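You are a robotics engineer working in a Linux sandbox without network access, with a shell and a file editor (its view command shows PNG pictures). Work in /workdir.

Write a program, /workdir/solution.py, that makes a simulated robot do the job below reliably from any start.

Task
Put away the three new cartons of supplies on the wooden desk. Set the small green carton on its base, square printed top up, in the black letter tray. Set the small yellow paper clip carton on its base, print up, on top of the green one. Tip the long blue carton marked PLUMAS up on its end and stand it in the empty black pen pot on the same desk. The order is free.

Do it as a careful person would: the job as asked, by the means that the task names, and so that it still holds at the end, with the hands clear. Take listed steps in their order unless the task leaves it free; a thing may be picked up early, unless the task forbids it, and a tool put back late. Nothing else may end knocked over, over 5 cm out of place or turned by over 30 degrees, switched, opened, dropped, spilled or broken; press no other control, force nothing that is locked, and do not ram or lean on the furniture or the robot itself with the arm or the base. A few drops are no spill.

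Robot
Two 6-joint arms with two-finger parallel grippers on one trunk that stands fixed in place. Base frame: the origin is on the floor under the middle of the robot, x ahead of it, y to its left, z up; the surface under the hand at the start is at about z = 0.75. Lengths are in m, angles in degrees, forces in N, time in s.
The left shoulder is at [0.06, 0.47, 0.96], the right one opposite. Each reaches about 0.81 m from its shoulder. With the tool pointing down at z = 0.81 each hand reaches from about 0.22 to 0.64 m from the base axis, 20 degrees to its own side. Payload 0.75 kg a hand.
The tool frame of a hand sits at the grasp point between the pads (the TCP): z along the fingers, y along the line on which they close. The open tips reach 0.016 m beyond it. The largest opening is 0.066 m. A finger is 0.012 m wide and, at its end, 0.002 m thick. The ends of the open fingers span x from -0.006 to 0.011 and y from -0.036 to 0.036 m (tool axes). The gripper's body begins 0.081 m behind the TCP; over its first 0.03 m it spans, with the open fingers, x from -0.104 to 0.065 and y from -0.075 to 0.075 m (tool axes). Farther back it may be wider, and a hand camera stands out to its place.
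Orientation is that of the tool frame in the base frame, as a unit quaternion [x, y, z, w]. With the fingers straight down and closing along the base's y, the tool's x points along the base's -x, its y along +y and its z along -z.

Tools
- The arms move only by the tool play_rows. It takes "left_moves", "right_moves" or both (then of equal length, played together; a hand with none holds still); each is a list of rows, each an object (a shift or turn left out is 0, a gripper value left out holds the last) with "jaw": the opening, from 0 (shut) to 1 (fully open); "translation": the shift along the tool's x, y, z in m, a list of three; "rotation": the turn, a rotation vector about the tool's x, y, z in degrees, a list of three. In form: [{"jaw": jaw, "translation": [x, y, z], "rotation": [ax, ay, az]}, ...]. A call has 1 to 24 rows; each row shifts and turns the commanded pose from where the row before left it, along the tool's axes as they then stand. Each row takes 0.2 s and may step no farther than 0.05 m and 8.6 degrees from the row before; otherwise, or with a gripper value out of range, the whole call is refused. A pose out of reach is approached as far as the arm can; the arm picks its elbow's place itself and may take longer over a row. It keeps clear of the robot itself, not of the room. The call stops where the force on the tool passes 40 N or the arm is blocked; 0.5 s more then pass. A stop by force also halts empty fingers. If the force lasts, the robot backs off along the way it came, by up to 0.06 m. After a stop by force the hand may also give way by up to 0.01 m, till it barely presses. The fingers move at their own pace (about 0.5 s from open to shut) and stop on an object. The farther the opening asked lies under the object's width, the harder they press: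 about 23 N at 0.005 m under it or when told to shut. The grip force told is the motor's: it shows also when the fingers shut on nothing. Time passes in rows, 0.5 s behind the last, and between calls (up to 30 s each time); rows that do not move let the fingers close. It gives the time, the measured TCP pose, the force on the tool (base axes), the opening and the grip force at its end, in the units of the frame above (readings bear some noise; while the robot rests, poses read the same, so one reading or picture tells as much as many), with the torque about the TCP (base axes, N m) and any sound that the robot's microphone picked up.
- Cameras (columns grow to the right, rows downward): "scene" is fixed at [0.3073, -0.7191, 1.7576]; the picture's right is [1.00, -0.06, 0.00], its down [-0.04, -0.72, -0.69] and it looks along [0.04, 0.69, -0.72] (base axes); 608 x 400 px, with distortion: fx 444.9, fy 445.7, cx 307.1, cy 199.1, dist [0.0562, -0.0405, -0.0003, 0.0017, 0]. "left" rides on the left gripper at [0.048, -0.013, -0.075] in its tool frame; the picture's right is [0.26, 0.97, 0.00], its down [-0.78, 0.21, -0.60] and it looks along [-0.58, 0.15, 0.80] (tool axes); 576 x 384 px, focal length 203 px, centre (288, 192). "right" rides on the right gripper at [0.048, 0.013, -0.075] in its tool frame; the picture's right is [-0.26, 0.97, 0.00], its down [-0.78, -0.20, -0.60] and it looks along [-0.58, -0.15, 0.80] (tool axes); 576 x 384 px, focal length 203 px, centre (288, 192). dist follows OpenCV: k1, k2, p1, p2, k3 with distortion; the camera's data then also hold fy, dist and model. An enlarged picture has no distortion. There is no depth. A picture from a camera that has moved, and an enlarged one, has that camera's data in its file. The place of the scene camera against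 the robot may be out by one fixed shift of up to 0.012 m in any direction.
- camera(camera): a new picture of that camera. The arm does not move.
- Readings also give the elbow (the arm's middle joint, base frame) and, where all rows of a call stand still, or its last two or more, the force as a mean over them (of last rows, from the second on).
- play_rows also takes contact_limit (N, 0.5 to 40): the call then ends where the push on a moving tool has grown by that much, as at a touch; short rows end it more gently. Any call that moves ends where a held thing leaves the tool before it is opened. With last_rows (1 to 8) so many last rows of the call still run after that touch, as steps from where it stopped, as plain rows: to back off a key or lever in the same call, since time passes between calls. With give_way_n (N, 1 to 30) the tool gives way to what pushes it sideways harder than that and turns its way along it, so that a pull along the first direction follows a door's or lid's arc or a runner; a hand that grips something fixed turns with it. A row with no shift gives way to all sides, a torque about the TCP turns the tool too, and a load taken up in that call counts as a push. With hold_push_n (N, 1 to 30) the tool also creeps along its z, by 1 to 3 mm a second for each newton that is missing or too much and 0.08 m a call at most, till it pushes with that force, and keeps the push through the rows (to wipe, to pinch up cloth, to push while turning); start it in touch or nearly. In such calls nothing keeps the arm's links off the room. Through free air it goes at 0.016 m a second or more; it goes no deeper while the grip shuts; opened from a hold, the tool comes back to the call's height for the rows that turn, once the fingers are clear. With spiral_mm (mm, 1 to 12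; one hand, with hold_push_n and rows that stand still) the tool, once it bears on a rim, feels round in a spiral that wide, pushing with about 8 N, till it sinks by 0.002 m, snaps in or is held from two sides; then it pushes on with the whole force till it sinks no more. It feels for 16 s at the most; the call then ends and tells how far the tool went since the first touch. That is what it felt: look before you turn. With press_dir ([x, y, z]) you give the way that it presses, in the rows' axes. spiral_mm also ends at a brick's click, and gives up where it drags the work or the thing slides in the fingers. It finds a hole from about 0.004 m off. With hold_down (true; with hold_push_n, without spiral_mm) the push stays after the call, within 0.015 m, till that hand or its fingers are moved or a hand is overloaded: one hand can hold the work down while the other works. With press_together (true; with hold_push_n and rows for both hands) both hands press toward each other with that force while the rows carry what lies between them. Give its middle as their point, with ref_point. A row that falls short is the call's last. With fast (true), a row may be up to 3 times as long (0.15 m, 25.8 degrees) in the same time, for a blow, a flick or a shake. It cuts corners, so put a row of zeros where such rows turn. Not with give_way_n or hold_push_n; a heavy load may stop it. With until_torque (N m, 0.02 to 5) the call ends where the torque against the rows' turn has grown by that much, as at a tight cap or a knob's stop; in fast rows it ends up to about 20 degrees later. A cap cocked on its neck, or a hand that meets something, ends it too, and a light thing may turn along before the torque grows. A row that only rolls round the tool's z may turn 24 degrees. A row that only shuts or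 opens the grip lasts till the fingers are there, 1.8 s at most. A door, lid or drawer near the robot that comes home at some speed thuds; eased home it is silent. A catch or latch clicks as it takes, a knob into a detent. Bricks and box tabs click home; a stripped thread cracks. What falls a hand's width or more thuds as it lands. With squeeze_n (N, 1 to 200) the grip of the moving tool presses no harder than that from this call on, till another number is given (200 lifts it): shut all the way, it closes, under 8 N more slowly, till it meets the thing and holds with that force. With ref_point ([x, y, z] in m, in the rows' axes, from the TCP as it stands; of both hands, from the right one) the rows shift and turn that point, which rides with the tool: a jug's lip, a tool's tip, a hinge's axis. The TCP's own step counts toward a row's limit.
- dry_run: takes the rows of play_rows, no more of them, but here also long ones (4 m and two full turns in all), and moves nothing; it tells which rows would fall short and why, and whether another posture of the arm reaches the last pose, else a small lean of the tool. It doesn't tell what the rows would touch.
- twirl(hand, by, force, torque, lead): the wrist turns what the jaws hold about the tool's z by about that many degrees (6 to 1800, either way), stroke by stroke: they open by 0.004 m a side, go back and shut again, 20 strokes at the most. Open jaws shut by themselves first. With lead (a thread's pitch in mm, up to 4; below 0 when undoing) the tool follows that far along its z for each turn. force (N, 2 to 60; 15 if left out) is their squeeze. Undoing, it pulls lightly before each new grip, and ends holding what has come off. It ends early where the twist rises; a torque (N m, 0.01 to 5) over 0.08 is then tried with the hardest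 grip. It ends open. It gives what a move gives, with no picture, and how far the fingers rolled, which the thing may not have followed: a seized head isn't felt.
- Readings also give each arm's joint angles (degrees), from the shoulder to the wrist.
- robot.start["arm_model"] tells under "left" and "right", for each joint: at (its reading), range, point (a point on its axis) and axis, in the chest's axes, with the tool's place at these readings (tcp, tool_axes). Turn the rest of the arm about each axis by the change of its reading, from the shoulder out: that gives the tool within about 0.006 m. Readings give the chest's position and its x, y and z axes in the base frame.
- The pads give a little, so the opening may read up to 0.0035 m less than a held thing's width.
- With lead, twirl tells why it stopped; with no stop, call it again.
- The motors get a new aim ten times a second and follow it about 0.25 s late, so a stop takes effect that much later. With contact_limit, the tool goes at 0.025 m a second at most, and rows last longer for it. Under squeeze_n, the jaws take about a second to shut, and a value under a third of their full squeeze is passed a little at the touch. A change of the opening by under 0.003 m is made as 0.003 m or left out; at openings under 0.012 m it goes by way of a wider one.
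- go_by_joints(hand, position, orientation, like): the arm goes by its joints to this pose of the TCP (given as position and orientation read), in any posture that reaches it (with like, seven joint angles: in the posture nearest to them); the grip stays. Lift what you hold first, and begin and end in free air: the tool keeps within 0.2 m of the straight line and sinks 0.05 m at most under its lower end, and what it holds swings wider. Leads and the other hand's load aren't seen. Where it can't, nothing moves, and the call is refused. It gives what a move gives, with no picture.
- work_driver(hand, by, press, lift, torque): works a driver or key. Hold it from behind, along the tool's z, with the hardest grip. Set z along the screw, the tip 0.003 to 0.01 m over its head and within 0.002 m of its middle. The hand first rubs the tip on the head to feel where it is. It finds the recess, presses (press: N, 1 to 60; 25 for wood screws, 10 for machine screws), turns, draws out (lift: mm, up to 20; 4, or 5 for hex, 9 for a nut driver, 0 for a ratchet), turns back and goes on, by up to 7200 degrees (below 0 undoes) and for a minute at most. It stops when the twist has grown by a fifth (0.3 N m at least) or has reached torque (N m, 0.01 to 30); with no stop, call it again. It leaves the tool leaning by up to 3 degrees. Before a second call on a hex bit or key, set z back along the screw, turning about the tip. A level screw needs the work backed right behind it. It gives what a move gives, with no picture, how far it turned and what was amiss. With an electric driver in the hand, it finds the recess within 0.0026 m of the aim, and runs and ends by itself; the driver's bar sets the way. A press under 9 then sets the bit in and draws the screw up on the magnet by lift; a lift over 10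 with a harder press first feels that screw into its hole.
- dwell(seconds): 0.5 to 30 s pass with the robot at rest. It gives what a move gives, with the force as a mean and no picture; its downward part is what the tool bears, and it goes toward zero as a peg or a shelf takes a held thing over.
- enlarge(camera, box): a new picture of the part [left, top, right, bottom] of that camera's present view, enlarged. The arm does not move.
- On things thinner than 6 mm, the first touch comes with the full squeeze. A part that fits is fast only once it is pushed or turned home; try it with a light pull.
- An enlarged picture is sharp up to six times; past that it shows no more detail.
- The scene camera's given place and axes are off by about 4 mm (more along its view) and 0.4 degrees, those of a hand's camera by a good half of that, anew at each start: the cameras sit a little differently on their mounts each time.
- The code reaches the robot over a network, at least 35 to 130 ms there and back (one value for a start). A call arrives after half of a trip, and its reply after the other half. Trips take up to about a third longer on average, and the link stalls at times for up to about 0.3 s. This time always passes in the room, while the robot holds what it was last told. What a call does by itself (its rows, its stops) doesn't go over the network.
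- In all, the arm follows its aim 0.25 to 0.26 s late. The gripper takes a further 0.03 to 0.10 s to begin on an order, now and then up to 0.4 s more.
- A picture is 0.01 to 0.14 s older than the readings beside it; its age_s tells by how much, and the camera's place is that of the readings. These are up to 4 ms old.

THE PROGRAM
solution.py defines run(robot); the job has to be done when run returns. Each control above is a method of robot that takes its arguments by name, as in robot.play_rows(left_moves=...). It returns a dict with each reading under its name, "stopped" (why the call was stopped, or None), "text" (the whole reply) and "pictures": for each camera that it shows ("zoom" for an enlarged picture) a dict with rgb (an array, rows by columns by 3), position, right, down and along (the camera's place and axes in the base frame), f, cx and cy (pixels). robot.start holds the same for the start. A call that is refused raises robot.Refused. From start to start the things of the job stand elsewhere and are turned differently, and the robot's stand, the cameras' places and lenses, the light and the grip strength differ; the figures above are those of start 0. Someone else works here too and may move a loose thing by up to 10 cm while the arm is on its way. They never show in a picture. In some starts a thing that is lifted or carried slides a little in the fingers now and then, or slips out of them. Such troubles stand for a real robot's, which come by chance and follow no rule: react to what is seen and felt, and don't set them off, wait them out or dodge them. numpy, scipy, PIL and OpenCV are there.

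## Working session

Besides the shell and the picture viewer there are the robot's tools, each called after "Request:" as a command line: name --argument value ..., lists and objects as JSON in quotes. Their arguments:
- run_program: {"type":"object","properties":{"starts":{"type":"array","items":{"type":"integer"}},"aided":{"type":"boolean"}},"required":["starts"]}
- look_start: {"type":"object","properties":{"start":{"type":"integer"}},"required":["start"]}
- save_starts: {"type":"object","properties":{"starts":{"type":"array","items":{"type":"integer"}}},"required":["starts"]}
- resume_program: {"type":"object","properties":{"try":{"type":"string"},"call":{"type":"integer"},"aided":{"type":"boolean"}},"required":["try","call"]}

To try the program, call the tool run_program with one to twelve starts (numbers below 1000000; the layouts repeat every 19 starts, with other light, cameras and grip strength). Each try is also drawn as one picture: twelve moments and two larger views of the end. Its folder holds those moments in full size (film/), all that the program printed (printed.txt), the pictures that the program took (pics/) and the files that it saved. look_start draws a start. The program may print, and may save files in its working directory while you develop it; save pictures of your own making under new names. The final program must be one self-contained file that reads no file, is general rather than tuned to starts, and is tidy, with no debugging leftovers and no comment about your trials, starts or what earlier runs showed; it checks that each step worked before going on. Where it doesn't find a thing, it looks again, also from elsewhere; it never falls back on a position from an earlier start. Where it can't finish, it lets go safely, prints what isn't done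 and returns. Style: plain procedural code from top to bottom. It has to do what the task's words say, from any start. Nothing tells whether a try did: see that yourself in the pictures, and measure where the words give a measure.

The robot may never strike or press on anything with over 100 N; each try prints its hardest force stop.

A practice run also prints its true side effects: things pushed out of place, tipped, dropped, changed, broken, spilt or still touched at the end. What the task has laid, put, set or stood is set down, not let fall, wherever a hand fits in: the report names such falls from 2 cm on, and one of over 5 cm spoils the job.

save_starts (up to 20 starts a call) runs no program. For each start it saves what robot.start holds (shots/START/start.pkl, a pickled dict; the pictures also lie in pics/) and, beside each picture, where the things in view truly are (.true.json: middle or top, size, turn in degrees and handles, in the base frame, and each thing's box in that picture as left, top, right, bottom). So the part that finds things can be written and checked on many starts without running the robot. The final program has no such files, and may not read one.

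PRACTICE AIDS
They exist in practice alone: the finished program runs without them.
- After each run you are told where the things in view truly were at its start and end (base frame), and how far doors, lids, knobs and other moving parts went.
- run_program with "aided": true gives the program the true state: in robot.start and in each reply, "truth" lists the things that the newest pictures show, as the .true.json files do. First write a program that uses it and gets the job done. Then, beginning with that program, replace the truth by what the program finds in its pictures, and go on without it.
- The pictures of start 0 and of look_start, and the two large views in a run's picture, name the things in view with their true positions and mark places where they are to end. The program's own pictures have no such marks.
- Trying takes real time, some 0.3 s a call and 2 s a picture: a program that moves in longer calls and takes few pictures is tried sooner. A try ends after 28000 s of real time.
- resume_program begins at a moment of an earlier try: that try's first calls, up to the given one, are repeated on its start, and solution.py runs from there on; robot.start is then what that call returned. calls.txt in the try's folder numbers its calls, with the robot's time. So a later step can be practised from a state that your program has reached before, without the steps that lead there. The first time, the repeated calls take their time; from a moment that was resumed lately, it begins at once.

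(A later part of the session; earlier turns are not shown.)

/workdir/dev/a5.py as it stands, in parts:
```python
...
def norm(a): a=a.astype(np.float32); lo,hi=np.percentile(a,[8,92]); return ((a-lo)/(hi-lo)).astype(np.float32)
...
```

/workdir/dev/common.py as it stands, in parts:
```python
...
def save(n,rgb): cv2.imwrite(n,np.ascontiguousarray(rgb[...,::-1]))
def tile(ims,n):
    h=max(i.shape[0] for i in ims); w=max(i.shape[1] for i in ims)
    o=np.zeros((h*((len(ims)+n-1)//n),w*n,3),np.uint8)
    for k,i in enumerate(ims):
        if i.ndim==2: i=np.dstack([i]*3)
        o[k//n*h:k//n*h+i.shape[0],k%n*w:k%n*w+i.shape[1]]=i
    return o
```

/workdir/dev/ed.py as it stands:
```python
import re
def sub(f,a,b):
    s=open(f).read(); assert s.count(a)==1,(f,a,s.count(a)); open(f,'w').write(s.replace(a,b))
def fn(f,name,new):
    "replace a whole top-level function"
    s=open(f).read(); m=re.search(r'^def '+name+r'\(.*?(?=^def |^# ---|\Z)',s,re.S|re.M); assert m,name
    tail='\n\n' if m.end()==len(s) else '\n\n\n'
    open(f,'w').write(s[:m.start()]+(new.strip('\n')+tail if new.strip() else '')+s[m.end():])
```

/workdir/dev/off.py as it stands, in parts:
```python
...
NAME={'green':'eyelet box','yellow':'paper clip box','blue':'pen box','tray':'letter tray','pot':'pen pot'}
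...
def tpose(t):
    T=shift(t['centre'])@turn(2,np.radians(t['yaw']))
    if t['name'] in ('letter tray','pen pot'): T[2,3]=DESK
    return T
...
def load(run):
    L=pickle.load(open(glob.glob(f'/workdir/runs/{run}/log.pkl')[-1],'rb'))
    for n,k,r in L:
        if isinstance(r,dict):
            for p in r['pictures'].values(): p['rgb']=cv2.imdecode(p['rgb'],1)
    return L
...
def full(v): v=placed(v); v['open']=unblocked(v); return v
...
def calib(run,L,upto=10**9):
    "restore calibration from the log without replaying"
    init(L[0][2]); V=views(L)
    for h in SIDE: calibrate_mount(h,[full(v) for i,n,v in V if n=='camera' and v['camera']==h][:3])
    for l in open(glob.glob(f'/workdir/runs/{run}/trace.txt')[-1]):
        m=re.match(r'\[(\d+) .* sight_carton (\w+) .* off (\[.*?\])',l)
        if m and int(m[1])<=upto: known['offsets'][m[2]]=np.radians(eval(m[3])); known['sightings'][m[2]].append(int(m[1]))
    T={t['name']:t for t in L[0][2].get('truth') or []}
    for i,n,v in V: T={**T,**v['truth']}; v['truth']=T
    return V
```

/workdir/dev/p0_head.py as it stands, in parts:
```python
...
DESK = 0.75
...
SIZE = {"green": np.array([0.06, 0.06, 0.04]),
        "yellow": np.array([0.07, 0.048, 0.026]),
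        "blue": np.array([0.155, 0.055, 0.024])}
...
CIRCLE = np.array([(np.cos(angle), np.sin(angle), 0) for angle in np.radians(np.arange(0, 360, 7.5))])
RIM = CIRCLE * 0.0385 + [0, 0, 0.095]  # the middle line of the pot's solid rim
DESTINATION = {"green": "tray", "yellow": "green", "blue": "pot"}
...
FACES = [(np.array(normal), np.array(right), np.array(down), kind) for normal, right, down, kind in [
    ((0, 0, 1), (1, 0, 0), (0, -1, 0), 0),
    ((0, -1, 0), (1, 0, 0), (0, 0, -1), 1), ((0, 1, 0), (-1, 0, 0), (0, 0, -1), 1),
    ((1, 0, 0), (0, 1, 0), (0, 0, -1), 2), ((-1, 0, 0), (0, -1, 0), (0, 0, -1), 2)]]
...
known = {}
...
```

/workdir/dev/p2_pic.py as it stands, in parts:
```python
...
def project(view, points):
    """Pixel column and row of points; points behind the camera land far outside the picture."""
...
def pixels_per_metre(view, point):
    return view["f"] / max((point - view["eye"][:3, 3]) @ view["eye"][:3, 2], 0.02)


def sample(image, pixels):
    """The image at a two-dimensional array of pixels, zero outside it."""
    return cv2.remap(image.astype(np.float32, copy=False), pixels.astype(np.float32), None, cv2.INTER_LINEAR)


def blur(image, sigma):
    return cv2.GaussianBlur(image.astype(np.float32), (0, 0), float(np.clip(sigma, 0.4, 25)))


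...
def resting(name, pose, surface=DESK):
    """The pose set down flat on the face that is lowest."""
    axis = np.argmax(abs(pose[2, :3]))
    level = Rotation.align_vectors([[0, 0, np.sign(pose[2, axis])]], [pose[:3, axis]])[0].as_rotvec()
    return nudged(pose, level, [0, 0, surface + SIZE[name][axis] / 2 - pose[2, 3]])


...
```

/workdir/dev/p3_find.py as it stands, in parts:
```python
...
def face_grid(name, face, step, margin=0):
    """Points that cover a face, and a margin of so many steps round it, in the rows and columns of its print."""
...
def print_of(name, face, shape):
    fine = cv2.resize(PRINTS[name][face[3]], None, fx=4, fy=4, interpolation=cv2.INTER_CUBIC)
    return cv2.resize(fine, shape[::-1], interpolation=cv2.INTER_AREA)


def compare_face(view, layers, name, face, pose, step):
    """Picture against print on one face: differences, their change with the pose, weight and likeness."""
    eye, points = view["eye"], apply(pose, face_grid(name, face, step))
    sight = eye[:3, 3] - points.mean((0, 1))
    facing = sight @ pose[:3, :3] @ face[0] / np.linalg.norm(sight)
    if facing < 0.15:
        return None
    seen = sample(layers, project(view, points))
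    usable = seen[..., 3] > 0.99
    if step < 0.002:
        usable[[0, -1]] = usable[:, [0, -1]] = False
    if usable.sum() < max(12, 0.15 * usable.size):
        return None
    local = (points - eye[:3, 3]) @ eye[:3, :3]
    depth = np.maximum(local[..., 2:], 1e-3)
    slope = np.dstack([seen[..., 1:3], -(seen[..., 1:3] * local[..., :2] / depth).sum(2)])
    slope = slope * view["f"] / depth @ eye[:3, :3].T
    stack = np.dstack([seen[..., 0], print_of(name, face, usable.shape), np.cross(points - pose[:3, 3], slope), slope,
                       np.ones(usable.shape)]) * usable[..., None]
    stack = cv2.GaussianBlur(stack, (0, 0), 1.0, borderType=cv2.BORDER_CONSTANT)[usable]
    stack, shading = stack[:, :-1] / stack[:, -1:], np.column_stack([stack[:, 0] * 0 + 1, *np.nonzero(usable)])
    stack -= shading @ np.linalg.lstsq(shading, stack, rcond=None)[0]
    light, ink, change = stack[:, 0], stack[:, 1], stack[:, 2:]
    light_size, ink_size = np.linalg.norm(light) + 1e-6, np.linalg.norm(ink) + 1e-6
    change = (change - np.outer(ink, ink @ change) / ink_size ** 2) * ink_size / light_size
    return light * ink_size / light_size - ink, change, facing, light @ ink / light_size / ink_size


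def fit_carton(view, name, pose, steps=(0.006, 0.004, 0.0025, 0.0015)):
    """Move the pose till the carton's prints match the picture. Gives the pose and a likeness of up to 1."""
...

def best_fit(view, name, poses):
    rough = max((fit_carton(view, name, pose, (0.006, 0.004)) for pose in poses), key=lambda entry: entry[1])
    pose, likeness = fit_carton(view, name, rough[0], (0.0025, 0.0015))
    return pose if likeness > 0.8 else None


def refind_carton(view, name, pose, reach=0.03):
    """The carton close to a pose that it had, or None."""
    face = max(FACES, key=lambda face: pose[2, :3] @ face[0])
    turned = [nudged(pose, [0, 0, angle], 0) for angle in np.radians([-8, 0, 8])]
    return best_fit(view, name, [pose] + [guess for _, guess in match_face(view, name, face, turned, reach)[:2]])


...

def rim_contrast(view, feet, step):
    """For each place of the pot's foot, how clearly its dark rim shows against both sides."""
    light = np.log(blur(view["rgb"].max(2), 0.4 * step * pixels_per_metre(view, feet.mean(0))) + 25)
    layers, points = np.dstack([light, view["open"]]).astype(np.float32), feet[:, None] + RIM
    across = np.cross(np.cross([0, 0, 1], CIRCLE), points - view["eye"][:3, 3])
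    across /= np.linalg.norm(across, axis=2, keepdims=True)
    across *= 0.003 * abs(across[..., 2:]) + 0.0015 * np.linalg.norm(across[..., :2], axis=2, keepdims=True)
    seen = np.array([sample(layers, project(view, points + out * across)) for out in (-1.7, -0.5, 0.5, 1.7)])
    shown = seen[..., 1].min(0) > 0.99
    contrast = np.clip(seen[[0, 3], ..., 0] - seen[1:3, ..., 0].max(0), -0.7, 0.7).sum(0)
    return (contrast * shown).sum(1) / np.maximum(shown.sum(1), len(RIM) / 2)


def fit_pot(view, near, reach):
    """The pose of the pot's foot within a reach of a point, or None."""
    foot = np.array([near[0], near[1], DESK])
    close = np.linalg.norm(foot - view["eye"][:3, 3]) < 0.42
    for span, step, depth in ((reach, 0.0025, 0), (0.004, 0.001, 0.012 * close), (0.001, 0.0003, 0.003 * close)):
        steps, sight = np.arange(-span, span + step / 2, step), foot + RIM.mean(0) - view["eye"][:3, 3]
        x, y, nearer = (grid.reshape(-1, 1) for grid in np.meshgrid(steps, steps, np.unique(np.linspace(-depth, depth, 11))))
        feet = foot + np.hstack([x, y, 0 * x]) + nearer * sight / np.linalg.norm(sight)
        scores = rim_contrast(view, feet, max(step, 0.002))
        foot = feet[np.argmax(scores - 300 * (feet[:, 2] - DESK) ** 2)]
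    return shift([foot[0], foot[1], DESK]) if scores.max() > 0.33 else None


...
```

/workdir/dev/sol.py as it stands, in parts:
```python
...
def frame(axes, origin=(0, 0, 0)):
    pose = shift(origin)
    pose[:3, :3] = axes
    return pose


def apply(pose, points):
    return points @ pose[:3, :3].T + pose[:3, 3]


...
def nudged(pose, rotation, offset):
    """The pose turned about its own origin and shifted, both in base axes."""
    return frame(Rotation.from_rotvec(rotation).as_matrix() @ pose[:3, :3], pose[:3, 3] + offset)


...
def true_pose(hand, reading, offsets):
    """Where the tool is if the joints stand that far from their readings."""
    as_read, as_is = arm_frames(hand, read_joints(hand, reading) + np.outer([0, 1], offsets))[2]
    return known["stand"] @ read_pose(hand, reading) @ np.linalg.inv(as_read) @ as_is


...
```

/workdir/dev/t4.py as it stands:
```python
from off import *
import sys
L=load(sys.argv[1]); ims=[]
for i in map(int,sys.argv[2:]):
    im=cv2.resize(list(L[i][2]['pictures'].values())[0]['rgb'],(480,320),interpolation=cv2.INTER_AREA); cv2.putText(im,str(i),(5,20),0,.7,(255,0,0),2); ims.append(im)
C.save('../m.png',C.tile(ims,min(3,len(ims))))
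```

View /workdir/m.png

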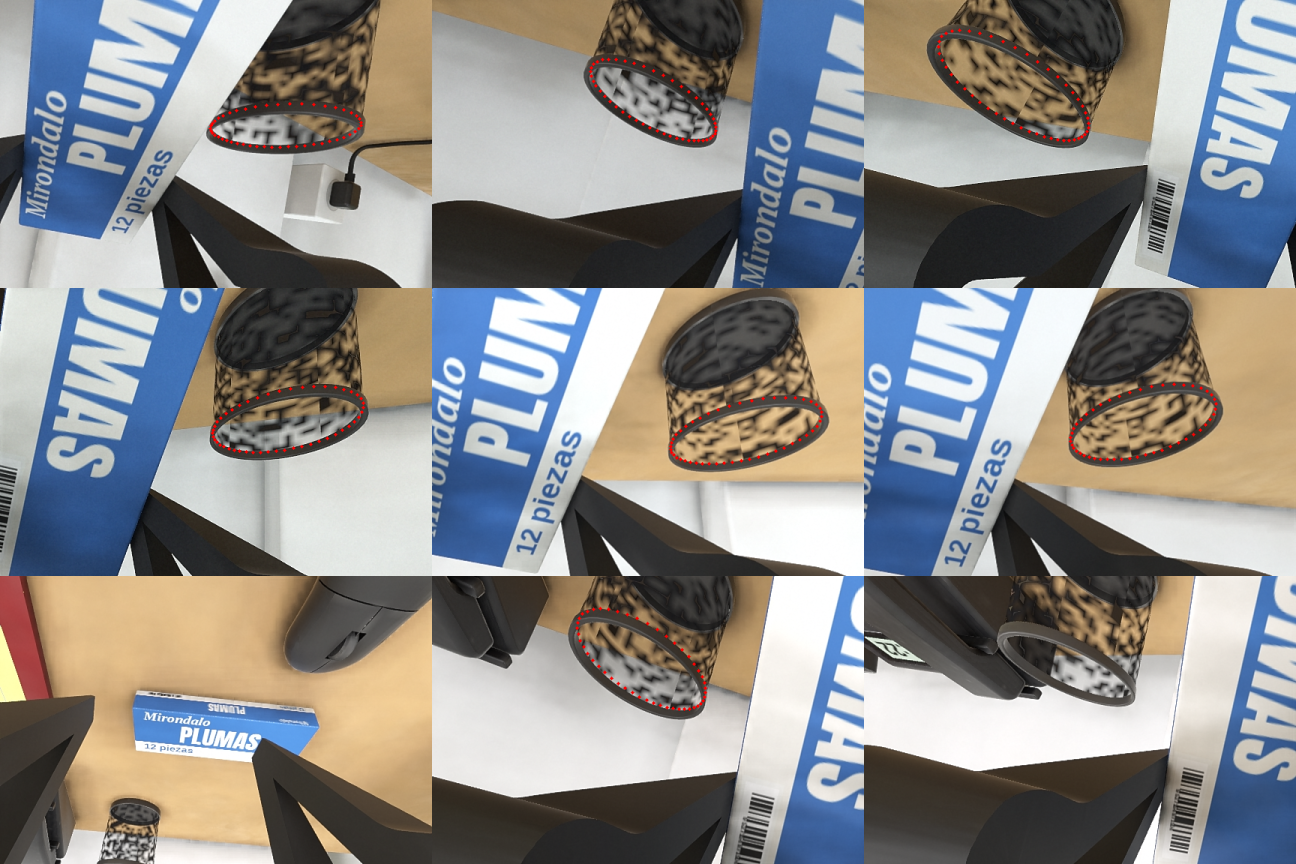

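```bash
cd /workdir/dev; cat > t7.py <<'EOF'
from off import *
from scipy.optimize import minimize
A=np.radians(np.arange(0,360,2.)); CI=np.c_[np.cos(A),np.sin(A),0*A]
def strip(v,c,R,offs):
    pts=c+CI*R; ac=np.cross(np.cross([0,0,1],CI),pts-v['eye'][:3,3]); ac/=np.linalg.norm(ac,axis=1,keepdims=True)
    return sample(v['rgb'],project(v,pts+offs[:,None,None]*ac))
def score(v,c,R,w):
    s=np.log(strip(v,c,R,np.array([-w-.0007,-w+.0007,0,w-.0007,w+.0007]))+25)
    return np.minimum(abs(s[[0,4]]-s[[1,3]]).mean(2),.6).mean()-abs(s[1:4]-np.roll(s[2],2,0)).mean()
ims=[]
for run in ('007_start2','008_start1','008_start4','008_start13'):
    L=load(run); V=calib(run,L)
    for i,n,v in V:
        if n=='enlarge':
            v=full(v); t=np.array(v['truth']['pen pot']['centre']); t[2]=DESK
            u=project(v,t+[0,0,.098])
            if abs(u-[288,192]).max()>130: continue
            best=None
            g=np.arange(-.035,.036,.002); feet=t+np.array([(x,y,.003) for x in g for y in g]); c0=feet[rim_contrast(v,feet,.002).argmax()]+[0,0,.095]
            sc=v['camera']=='scene'; si=c0-v['eye'][:3,3]; si/=np.linalg.norm(si)
            f=(lambda p:(c0+[p[0]/1e3,p[1]/1e3,0],.0395+p[2]/1e3,.0022+p[3]/3e3)) if sc else (lambda p:(c0+[p[0]/1e3,p[1]/1e3,0]+si*p[2]/200,.0395,.0022+p[3]/3e3))
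            r=min((minimize(lambda p:-score(v,*f(p)),x0,method='Nelder-Mead',options=dict(initial_simplex=x0+np.vstack([np.zeros(4),np.eye(4)]),xatol=.02,fatol=1e-4)) for x0 in np.random.default_rng(0).normal(size=(10,4))*[1.5,1.5,.7,.7]),key=lambda r:r.fun)
            c,R,w=f(r.x); print(run,i,v['camera'],(c-t)*1000,round(R*1000,2),round(w*1000,2),round(-r.fun,2),'elev',round(np.degrees(np.arcsin(-si[2]))))
            ims.append(cv2.resize(strip(v,c,R,np.arange(-.006,.0061,.0002)).astype(np.uint8),None,fx=3,fy=1))
C.save('../m.png',C.tile(ims,2))
EOF
python3 t7.py; grep -h "sight_load" ../runs/008_start13/trace.txt | sed -n '9,14p' | cut -c1-130
```

```text
007_start2 14 left [ 6.477 -4.012 92.774] 39.5 3.08 0.33 elev 26
007_start2 150 left [ 4.973 -6.463 95.292] 39.5 3.06 0.32 elev 19
007_start2 200 left [ 5.743 -7.276 94.865] 39.5 3.03 0.35 elev 27
008_start1 14 left [ 2.888 -3.986 94.821] 39.5 3.26 0.29 elev 31
008_start1 142 left [ 2.267 -8.227 94.914] 39.5 2.71 0.25 elev 32
008_start1 176 left [ 0.497 -5.451 95.144] 39.5 3.02 0.33 elev 29
008_start4 10 scene [ 0.702 -7.208 98.   ] 40.71 0.77 0.3 elev 72
008_start4 107 left [14.123 14.98  94.121] 39.5 2.11 0.25 elev 30
008_start4 146 left [13.207 14.174 94.099] 39.5 2.09 0.27 elev 34
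008_start13 11 scene [-1.899 -2.151 98.   ] 39.27 1.75 0.23 elev 49
008_start13 109 left [-2.733 -6.145 98.049] 39.5 2.93 0.28 elev 33
008_start13 149 left [-0.078 -6.111 95.348] 39.5 3.17 0.32 elev 22
[78 80s] sight_load slid 1.4 lk 0.98 w 47.4 F 9.9 pad [0.7, -0.2, 2.8] tilt 1.3 err [-1.0, -3.0, 3.0] yaw -1.3 
[105 110s] sight_load slid 5.2 lk 0.98 w 54.1 F 9.9 pad [41.3, 0.4, 2.6] tilt 4.2 err [-0.0, -4.0, 0.0] yaw 0.9 
[107 113s] sight_load slid 4.4 lk 0.98 w 53.8 F 9.7 pad [41.4, 0.4, 2.5] tilt 3.7 err [-1.0, -4.0, 0.0] yaw 0.9 
[112 118s] sight_load slid 3.4 lk 0.93 w 53.8 F 9.1 pad [41.7, 0.8, 3.1] tilt 1.4 err [-5.0, -8.0, 1.0] yaw 128.1 
[114 119s] sight_load slid 2.0 lk 0.93 w 53.8 F 9.7 pad [41.6, 1.0, 3.1] tilt 0.8 err [-5.0, -9.0, -0.0] yaw 158.0 
[119 126s] sight_load slid 9.1 lk 0.99 w 53.8 F 9.9 pad [41.5, 0.5, 2.3] tilt 5.6 err [-3.0, -3.0, -1.0] yaw 1.2 
```

View /workdir/m.png

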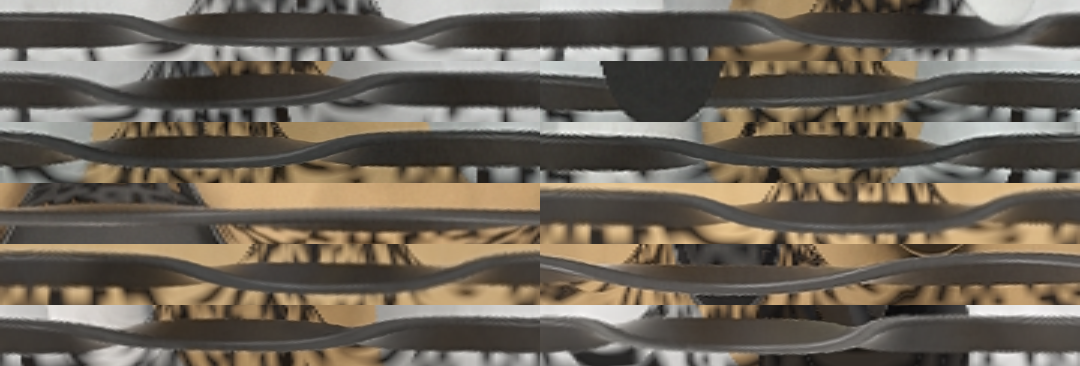

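```bash
cd /workdir/dev; cat > t8.py <<'EOF'
from off import *
import sys
for run in sys.argv[1:]:
    L=load(run); V={i:v for i,n,v in calib(run,L)}; print(run)
    for l in open(f'/workdir/runs/{run}/trace.txt'):
        m=re.match(r'\[(\d+) (\d+)s\] sight_load slid (\S+) lk (\S+) w (\S+) F (\S+) pad (\[.*?\]) tilt (\S+) err (\[.*?\])',l)
        if m:
            w=float(m[5]); n='green' if w>57 else 'blue' if w>51 else 'yellow'; v=V[int(m[1])]; t=v['truth'][NAME[n]]; h=v['camera']
            T=true_pose(h,v['reading'],known['offsets'][h]); o=f"{m[1]} {n[0]} slid {m[3]} lk {m[4]} pad {m[7]} tilt {m[8]} true {t['tilt']}"
            if n=='blue' or float(m[3])>3: print(o.replace(', ',','))
EOF
python3 t8.py 008_start1 008_start4; python3 t4.py 008_start4 110 149 151 153 155 115
```

```text
008_start1
53 g slid 11.8 lk 0.99 pad [-6.1,0.1,2.9] tilt 3.2 true 2
57 g slid 3.5 lk 0.99 pad [-6.1,-0.5,3.2] tilt 2.5 true 2
108 y slid 17.0 lk 0.94 pad [-3.3,-0.2,13.9] tilt 1.6 true 1
148 g slid 4.2 lk 0.96 pad [42.5,0.6,3.1] tilt 3.5 true 0
150 b slid 12.1 lk 0.96 pad [42.7,0.8,4.9] tilt 6.8 true 3
152 b slid 2.7 lk 0.96 pad [42.7,0.6,5.0] tilt 1.6 true 4
172 b slid 3.2 lk 0.97 pad [41.6,0.7,-0.9] tilt 3.1 true 0
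174 b slid 1.3 lk 0.97 pad [41.6,0.9,-1.1] tilt 3.6 true 1
179 b slid 10.3 lk 0.93 pad [42.5,-0.4,3.4] tilt 4.5 true 89
181 b slid 13.1 lk 0.93 pad [42.4,1.4,1.1] tilt 0.4 true 93
183 b slid 0.5 lk 0.93 pad [42.4,1.5,1.0] tilt 0.3 true 93
185 b slid 10.2 lk 0.92 pad [46.9,0.7,1.1] tilt 2.2 true 93
187 b slid 5.5 lk 0.93 pad [46.9,1.4,-0.0] tilt 0.9 true 90
008_start4
42 g slid 3.5 lk 0.99 pad [0.4,-0.5,-1.4] tilt 1.6 true 0
47 g slid 11.2 lk 0.95 pad [-0.1,-2.9,-1.5] tilt 9.7 true 4
75 y slid 6.0 lk 0.92 pad [-0.4,0.2,0.3] tilt 3.5 true 2
103 b slid 5.0 lk 0.97 pad [-41.9,0.1,2.9] tilt 3.3 true 0
105 b slid 0.4 lk 0.97 pad [-41.9,0.2,2.8] tilt 3.0 true 0
110 b slid 31.7 lk 0.82 pad [-42.7,2.7,12.8] tilt 20.2 true 90
115 b slid 31.4 lk 0.97 pad [-41.8,0.4,2.7] tilt 20.6 true 20
117 b slid 1.8 lk 0.98 pad [-41.8,0.3,2.7] tilt 1.6 true 1
119 b slid 0.6 lk 0.98 pad [-41.8,0.3,2.6] tilt 0.9 true 1
121 b slid 0.8 lk 0.98 pad [-41.9,0.2,2.6] tilt 0.5 true 1
142 b slid 4.0 lk 0.98 pad [-39.9,0.3,-0.8] tilt 0.3 true 0
144 b slid 0.4 lk 0.99 pad [-40.0,0.3,-0.7] tilt 0.9 true 1
149 b slid 11.3 lk 0.94 pad [-41.1,-0.2,0.3] tilt 5.3 true 90
151 b slid 5.9 lk 0.94 pad [-40.4,0.3,0.7] tilt 2.2 true 95
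153 b slid 8.1 lk 0.91 pad [-41.4,1.1,2.5] tilt 4.8 true 93
155 b slid 11.9 lk 0.96 pad [-40.0,0.3,-0.6] tilt 7.5 true 98
```

View /workdir/m.png

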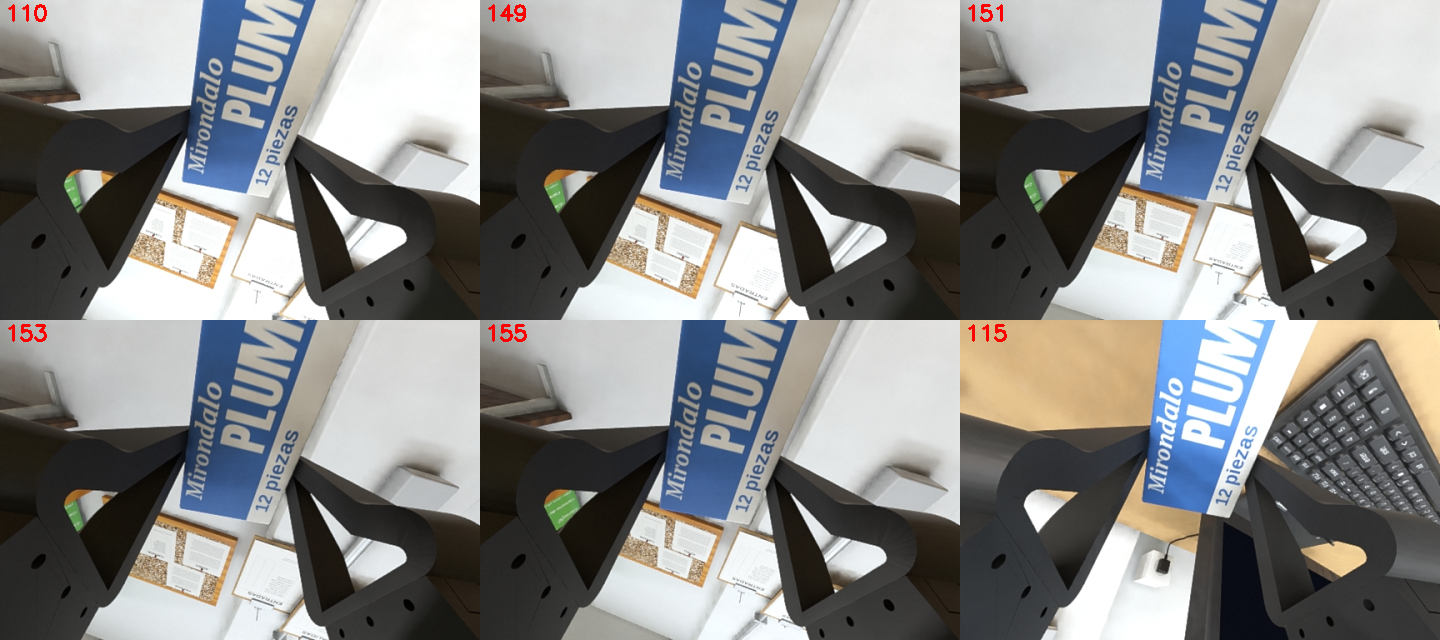

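```bash
cd /workdir/dev; cat > t9.py <<'EOF'
from off import *
run='008_start4'; L=load(run); V={i:v for i,n,v in calib(run,L)}
v=full(V[103]); P=tpose(v['truth']['pen box']); P[:3,3]+=[.01,.009,0]; P=refind_carton(v,'blue',P); G=np.linalg.inv(v['eye'])@P
ims=[]
for i in (103,110):
    v=full(V[i]); P=v['eye']@G
    for steps in ((0.006,),(0.004,),(0.0025,),(0.0015,),(0.0015,),(0.001,),(0.001,)):
        P,lk=fit_carton(v,'blue',P,steps); print(i,steps,np.degrees(np.arcsin(P[2,:3])),round(lk,3))
    g=face_grid('blue',FACES[0],.00025); a=sample(v['rgb'][...,0]*v['open'],project(v,apply(P,g))); b=print_of('blue',FACES[0],a.shape)*255
    ims+=[a.astype(np.uint8),np.clip(np.dstack([a,b,b]),0,255).astype(np.uint8)]
C.save('../m.png',C.tile(ims,2))
EOF
python3 t9.py
```

```text
103 (0.006,) [ 2.835  3.813 85.246] 0.937
103 (0.004,) [ 0.708  5.992 83.966] 0.944
103 (0.0025,) [ 1.399  2.83  86.843] 0.951
103 (0.0015,) [ 0.848  3.112 86.774] 0.967
103 (0.0015,) [ 0.84   3.065 86.821] 0.967
103 (0.001,) [ 0.714  1.942 87.931] 0.962
103 (0.001,) [ 0.705  1.912 87.963] 0.962
110 (0.006,) [-63.949   9.222  24.135] 0.878
110 (0.004,) [-65.477   6.173  23.633] 0.867
110 (0.0025,) [-69.474   3.123  20.265] 0.835
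110 (0.0015,) [-69.81    2.904  19.962] 0.819
110 (0.0015,) [-72.916   2.762  16.846] 0.845
110 (0.001,) [-74.436   1.997  15.429] 0.844
110 (0.001,) [-75.453   1.19   14.496] 0.861
```

View /workdir/m.png

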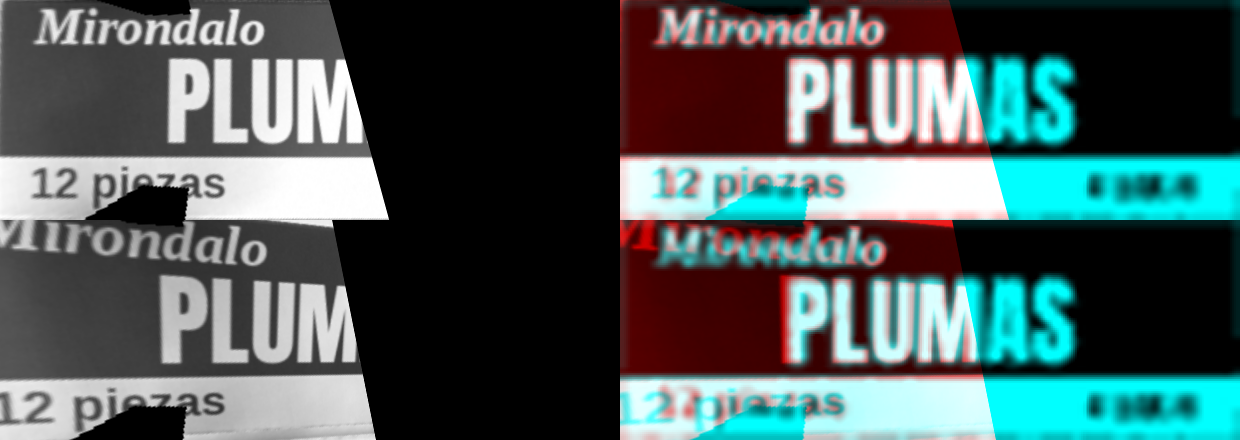

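```bash
cd /workdir/dev; python3 - <<'EOF'
from ed import *
fn('p3_find.py','compare_face','''
def compare_face(view, layers, name, face, pose, step, sigma):
    """Picture against print on one face: differences, their change with the pose, weight and likeness."""
    eye, points = view["eye"], apply(pose, face_grid(name, face, step))
    sight = eye[:3, 3] - points.mean((0, 1))
    facing = sight @ pose[:3, :3] @ face[0] / np.linalg.norm(sight)
    if facing < 0.15:
        return None
    seen = sample(layers, project(view, points))
    usable = np.pad(seen[1:-1, 1:-1, 3] > 0.99, 1)
    if usable.mean() < 0.15:
        return None
    local = (points - eye[:3, 3]) @ eye[:3, :3]
    depth = np.maximum(local[..., 2:], 1e-3)
    slope = np.dstack([seen[..., 1:3], -(seen[..., 1:3] * local[..., :2] / depth).sum(2)])
    slope = slope * view["f"] / depth @ eye[:3, :3].T
    stack = np.dstack([seen[..., 0], print_of(name, face, usable.shape), np.cross(points - pose[:3, 3], slope), slope,
                       np.ones(usable.shape)]).astype(np.float32) * usable[..., None]
    detail, shading = (cv2.GaussianBlur(stack, (0, 0), width * sigma / step, borderType=cv2.BORDER_CONSTANT)[usable]
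                       for width in (1, 4))
    stack = detail[:, :-1] / detail[:, -1:] - shading[:, :-1] / shading[:, -1:]
    light, ink, change = stack[:, 0], stack[:, 1], stack[:, 2:]
    light_size, ink_size = np.linalg.norm(light) + 1e-6, np.linalg.norm(ink) + 1e-6
    change = (change - np.outer(light, light @ change) / light_size ** 2) * ink_size / light_size
    return light * ink_size / light_size - ink, change, facing, light @ ink / light_size / ink_size
''')
fn('p3_find.py','fit_carton','''
def fit_carton(view, name, pose, sigmas):
    """Move the pose till the carton's prints match the picture, ever less blurred. Gives it and a likeness up to 1."""
    surface, likeness = pose[2, 3] - abs(pose[2, :3]) @ SIZE[name] / 2, 0
    for sigma in sigmas:
        step = min(sigma, 0.002)
        red = blur(view["rgb"][..., 0], 0.45 * step * pixels_per_metre(view, pose[:3, 3]))
        layers = np.dstack([red, *np.gradient(red)[::-1], view["open"]]).astype(np.float32)
        for _ in range(10):
            faces = [found for face in FACES if (found := compare_face(view, layers, name, face, pose, step, sigma))]
            if not faces:
                return pose, 0
            normal, right_side = np.diag([2e7 * sigma ** 2] * 3 + [4000] * 3), np.zeros(6)
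            for differences, change, facing, alike in faces:
                weighted = change.T * 100 * facing ** 2 * max(alike, 0.1) / (1 + (differences / 0.15) ** 2)
                normal, right_side = normal + weighted @ change, right_side - weighted @ differences
            correction = np.linalg.solve(normal, right_side)
            pose = nudged(pose, correction[:3], correction[3:])
            areas = np.array([len(differences) * (facing * step) ** 2 for differences, _, facing, _ in faces])
            likeness = areas @ [face[3] for face in faces] / max(areas.sum(), 3e-4)
            if abs(correction[3:]).max() < 0.03 * sigma and abs(correction[:3]).max() < sigma:
                break
    if np.linalg.norm(pose[:3, 3] - view["eye"][:3, 3]) > 0.35:
        # From afar the distance is uncertain, so the carton is slid along the line of sight onto its surface.
        flat, sight = resting(name, pose, surface), pose[:3, 3] - view["eye"][:3, 3]
        share = (flat[2, 3] - pose[2, 3]) / sight[2]
        return frame(flat[:3, :3], pose[:3, 3] + share * sight), likeness * (abs(share) < 0.2)
    return pose, likeness
''')
fn('p3_find.py','best_fit','''
def best_fit(view, name, poses):
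    rough = sorted((fit_carton(view, name, pose, (0.0035, 0.002)) for pose in poses), key=lambda entry: -entry[1])
    pose, likeness = max((fit_carton(view, name, pose, (0.001,)) for pose, _ in rough[:2]), key=lambda entry: entry[1])
    return pose if likeness > 0.7 else None
''')
sub('p0_head.py','CIRCLE * 0.0385','CIRCLE * 0.0395')
fn('p3_find.py','rim_contrast','''
def rim_contrast(view, feet, step):
    """For each place of the pot's foot, how clearly its rim shows as an even dark band with an edge on both sides."""
    light = np.log(blur(view["rgb"][..., 0], 0.4 * step * pixels_per_metre(view, feet.mean(0))) + 25)
    layers, points = np.dstack([light, view["open"]]).astype(np.float32), feet[:, None] + RIM
    across = np.cross(np.cross([0, 0, 1], CIRCLE), points - view["eye"][:3, 3])
    across /= np.linalg.norm(across, axis=2, keepdims=True)
    half = 0.003 * abs(across[..., 2:]) + 0.0011 * np.linalg.norm(across[..., :2], axis=2, keepdims=True)
    band, beside = (np.array([sample(layers, project(view, points + side * out * across)) for side in (1, -1)])
                    for out in (np.maximum(half - 0.8 * step, 0), half + 0.8 * step))
    shown = beside[..., 1].min(0) > 0.99
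    count = np.maximum(shown.sum(1, keepdims=True), 1)
    uneven = abs(band[..., 0] - (band[..., 0].mean(0) * shown).sum(1, keepdims=True) / count)
    rise = beside[..., 0] - band[..., 0]
    contrast = (np.clip(rise, 0, 0.7) + np.clip(-rise, 0, 0.25) - 0.7 * uneven).mean(0)
    return (contrast * shown).sum(1) / np.maximum(count[:, 0], len(RIM) / 2)
''')
sub('p3_find.py','max(step, 0.002))','max(step, 0.001))')
sub('p3_find.py','((reach, 0.0025, 0),','((reach, 0.002, 0),')
sub('p3_find.py','scores.max() > 0.33','scores.max() > 0.17')
EOF
python3 build.py; cat > a8.py <<'EOF'
from off import *
import os
cand={}
for d in sorted(glob.glob('../runs/0*/trace.txt')):
    run=d.split('/')[2]; L=load(run); V=calib(run,L)
    for i,n,v in V:
        if v['camera']=='scene' or not known['sightings'][v['camera']]: continue
        v=full(v)
        for name in SIZE:
            t=v['truth'].get(NAME[name])
            if t is None or t['tilt']>3: continue
            P=tpose(t); u=project(v,P[:3,3])
            if np.linalg.norm(P[:3,3]-v['eye'][:3,3])>.26 or abs(u-[288,192]).max()>180: continue
            P=refind_carton(v,name,P)
            if P is None: continue
            if t['tilt']==0: P=frame(resting(name,P)[:3,:3],P[:3,3])
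            for f in FACES[:5]:
                g=apply(P,face_grid(name,f,.002)); uv=project(v,g)
                if (v['eye'][:3,3]-g.mean((0,1)))@P[:3,:3]@f[0]<=0 or sample(v['open'],uv).min()<1: continue
                res=min(np.linalg.norm(np.diff(uv,axis=a),axis=2).min() for a in (0,1))/2
                if res<.35: continue
                im=cv2.remap(v['rgb'],project(v,apply(P,face_grid(name,f,.00025,20))).astype(np.float32),None,cv2.INTER_CUBIC)
                cand.setdefault((name,f[3]),[]).append((res,run,i,im))
for k in cand: cand[k]=sorted(cand[k],key=lambda e:-e[0])[:12]; print(k,[(round(e[0],1),e[1][4:],e[2]) for e in cand[k][:4]])
pickle.dump(cand,open('cand.pkl','wb'))
rows=[np.hstack([e[3] for e in cand[k][:2 if k[0]=='blue' and k[1]<2 else 4]]) for k in sorted(cand)]
C.save('../m.png',np.vstack([np.pad(r,((0,0),(0,1320-r.shape[1]),(0,0))) for r in rows]))
EOF
python3 a8.py
```

```text
('green', 0) [(np.float64(1.9), 'start1', 40), (np.float64(1.9), 'start2', 45), (np.float64(1.7), 'start1', 38), (np.float64(1.6), 'start1', 70)]
('green', 1) [(np.float64(1.4), 'start8', 37), (np.float64(1.3), 'start8', 66), (np.float64(1.2), 'start8', 61), (np.float64(1.2), 'start8', 63)]
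('green', 2) [(np.float64(1.2), 'start8', 37), (np.float64(0.7), 'start8', 36), (np.float64(0.6), 'start2', 31), (np.float64(0.5), 'start13', 26)]
('yellow', 0) [(np.float64(1.9), 'start4', 65), (np.float64(1.9), 'start1', 97), (np.float64(1.8), 'start13', 64), (np.float64(1.6), 'start4', 63)]
('yellow', 1) [(np.float64(0.7), 'start4', 34), (np.float64(0.5), 'start2', 97), (np.float64(0.5), 'start8', 32), (np.float64(0.4), 'start1', 93)]
('yellow', 2) [(np.float64(2.2), 'start2', 115), (np.float64(2.2), 'start2', 113), (np.float64(2.2), 'start2', 105), (np.float64(2.2), 'start2', 107)]
('blue', 2) [(np.float64(0.5), 'start4', 88), (np.float64(0.4), 'start2', 128)]
('blue', 0) [(np.float64(0.9), 'start4', 88), (np.float64(0.9), 'start1', 123), (np.float64(0.8), 'start13', 94), (np.float64(0.8), 'start2', 131)]
('blue', 1) [(np.float64(1.0), 'start13', 90), (np.float64(0.6), 'start13', 89), (np.float64(0.5), 'start4', 88), (np.float64(0.4), 'start1', 123)]
```

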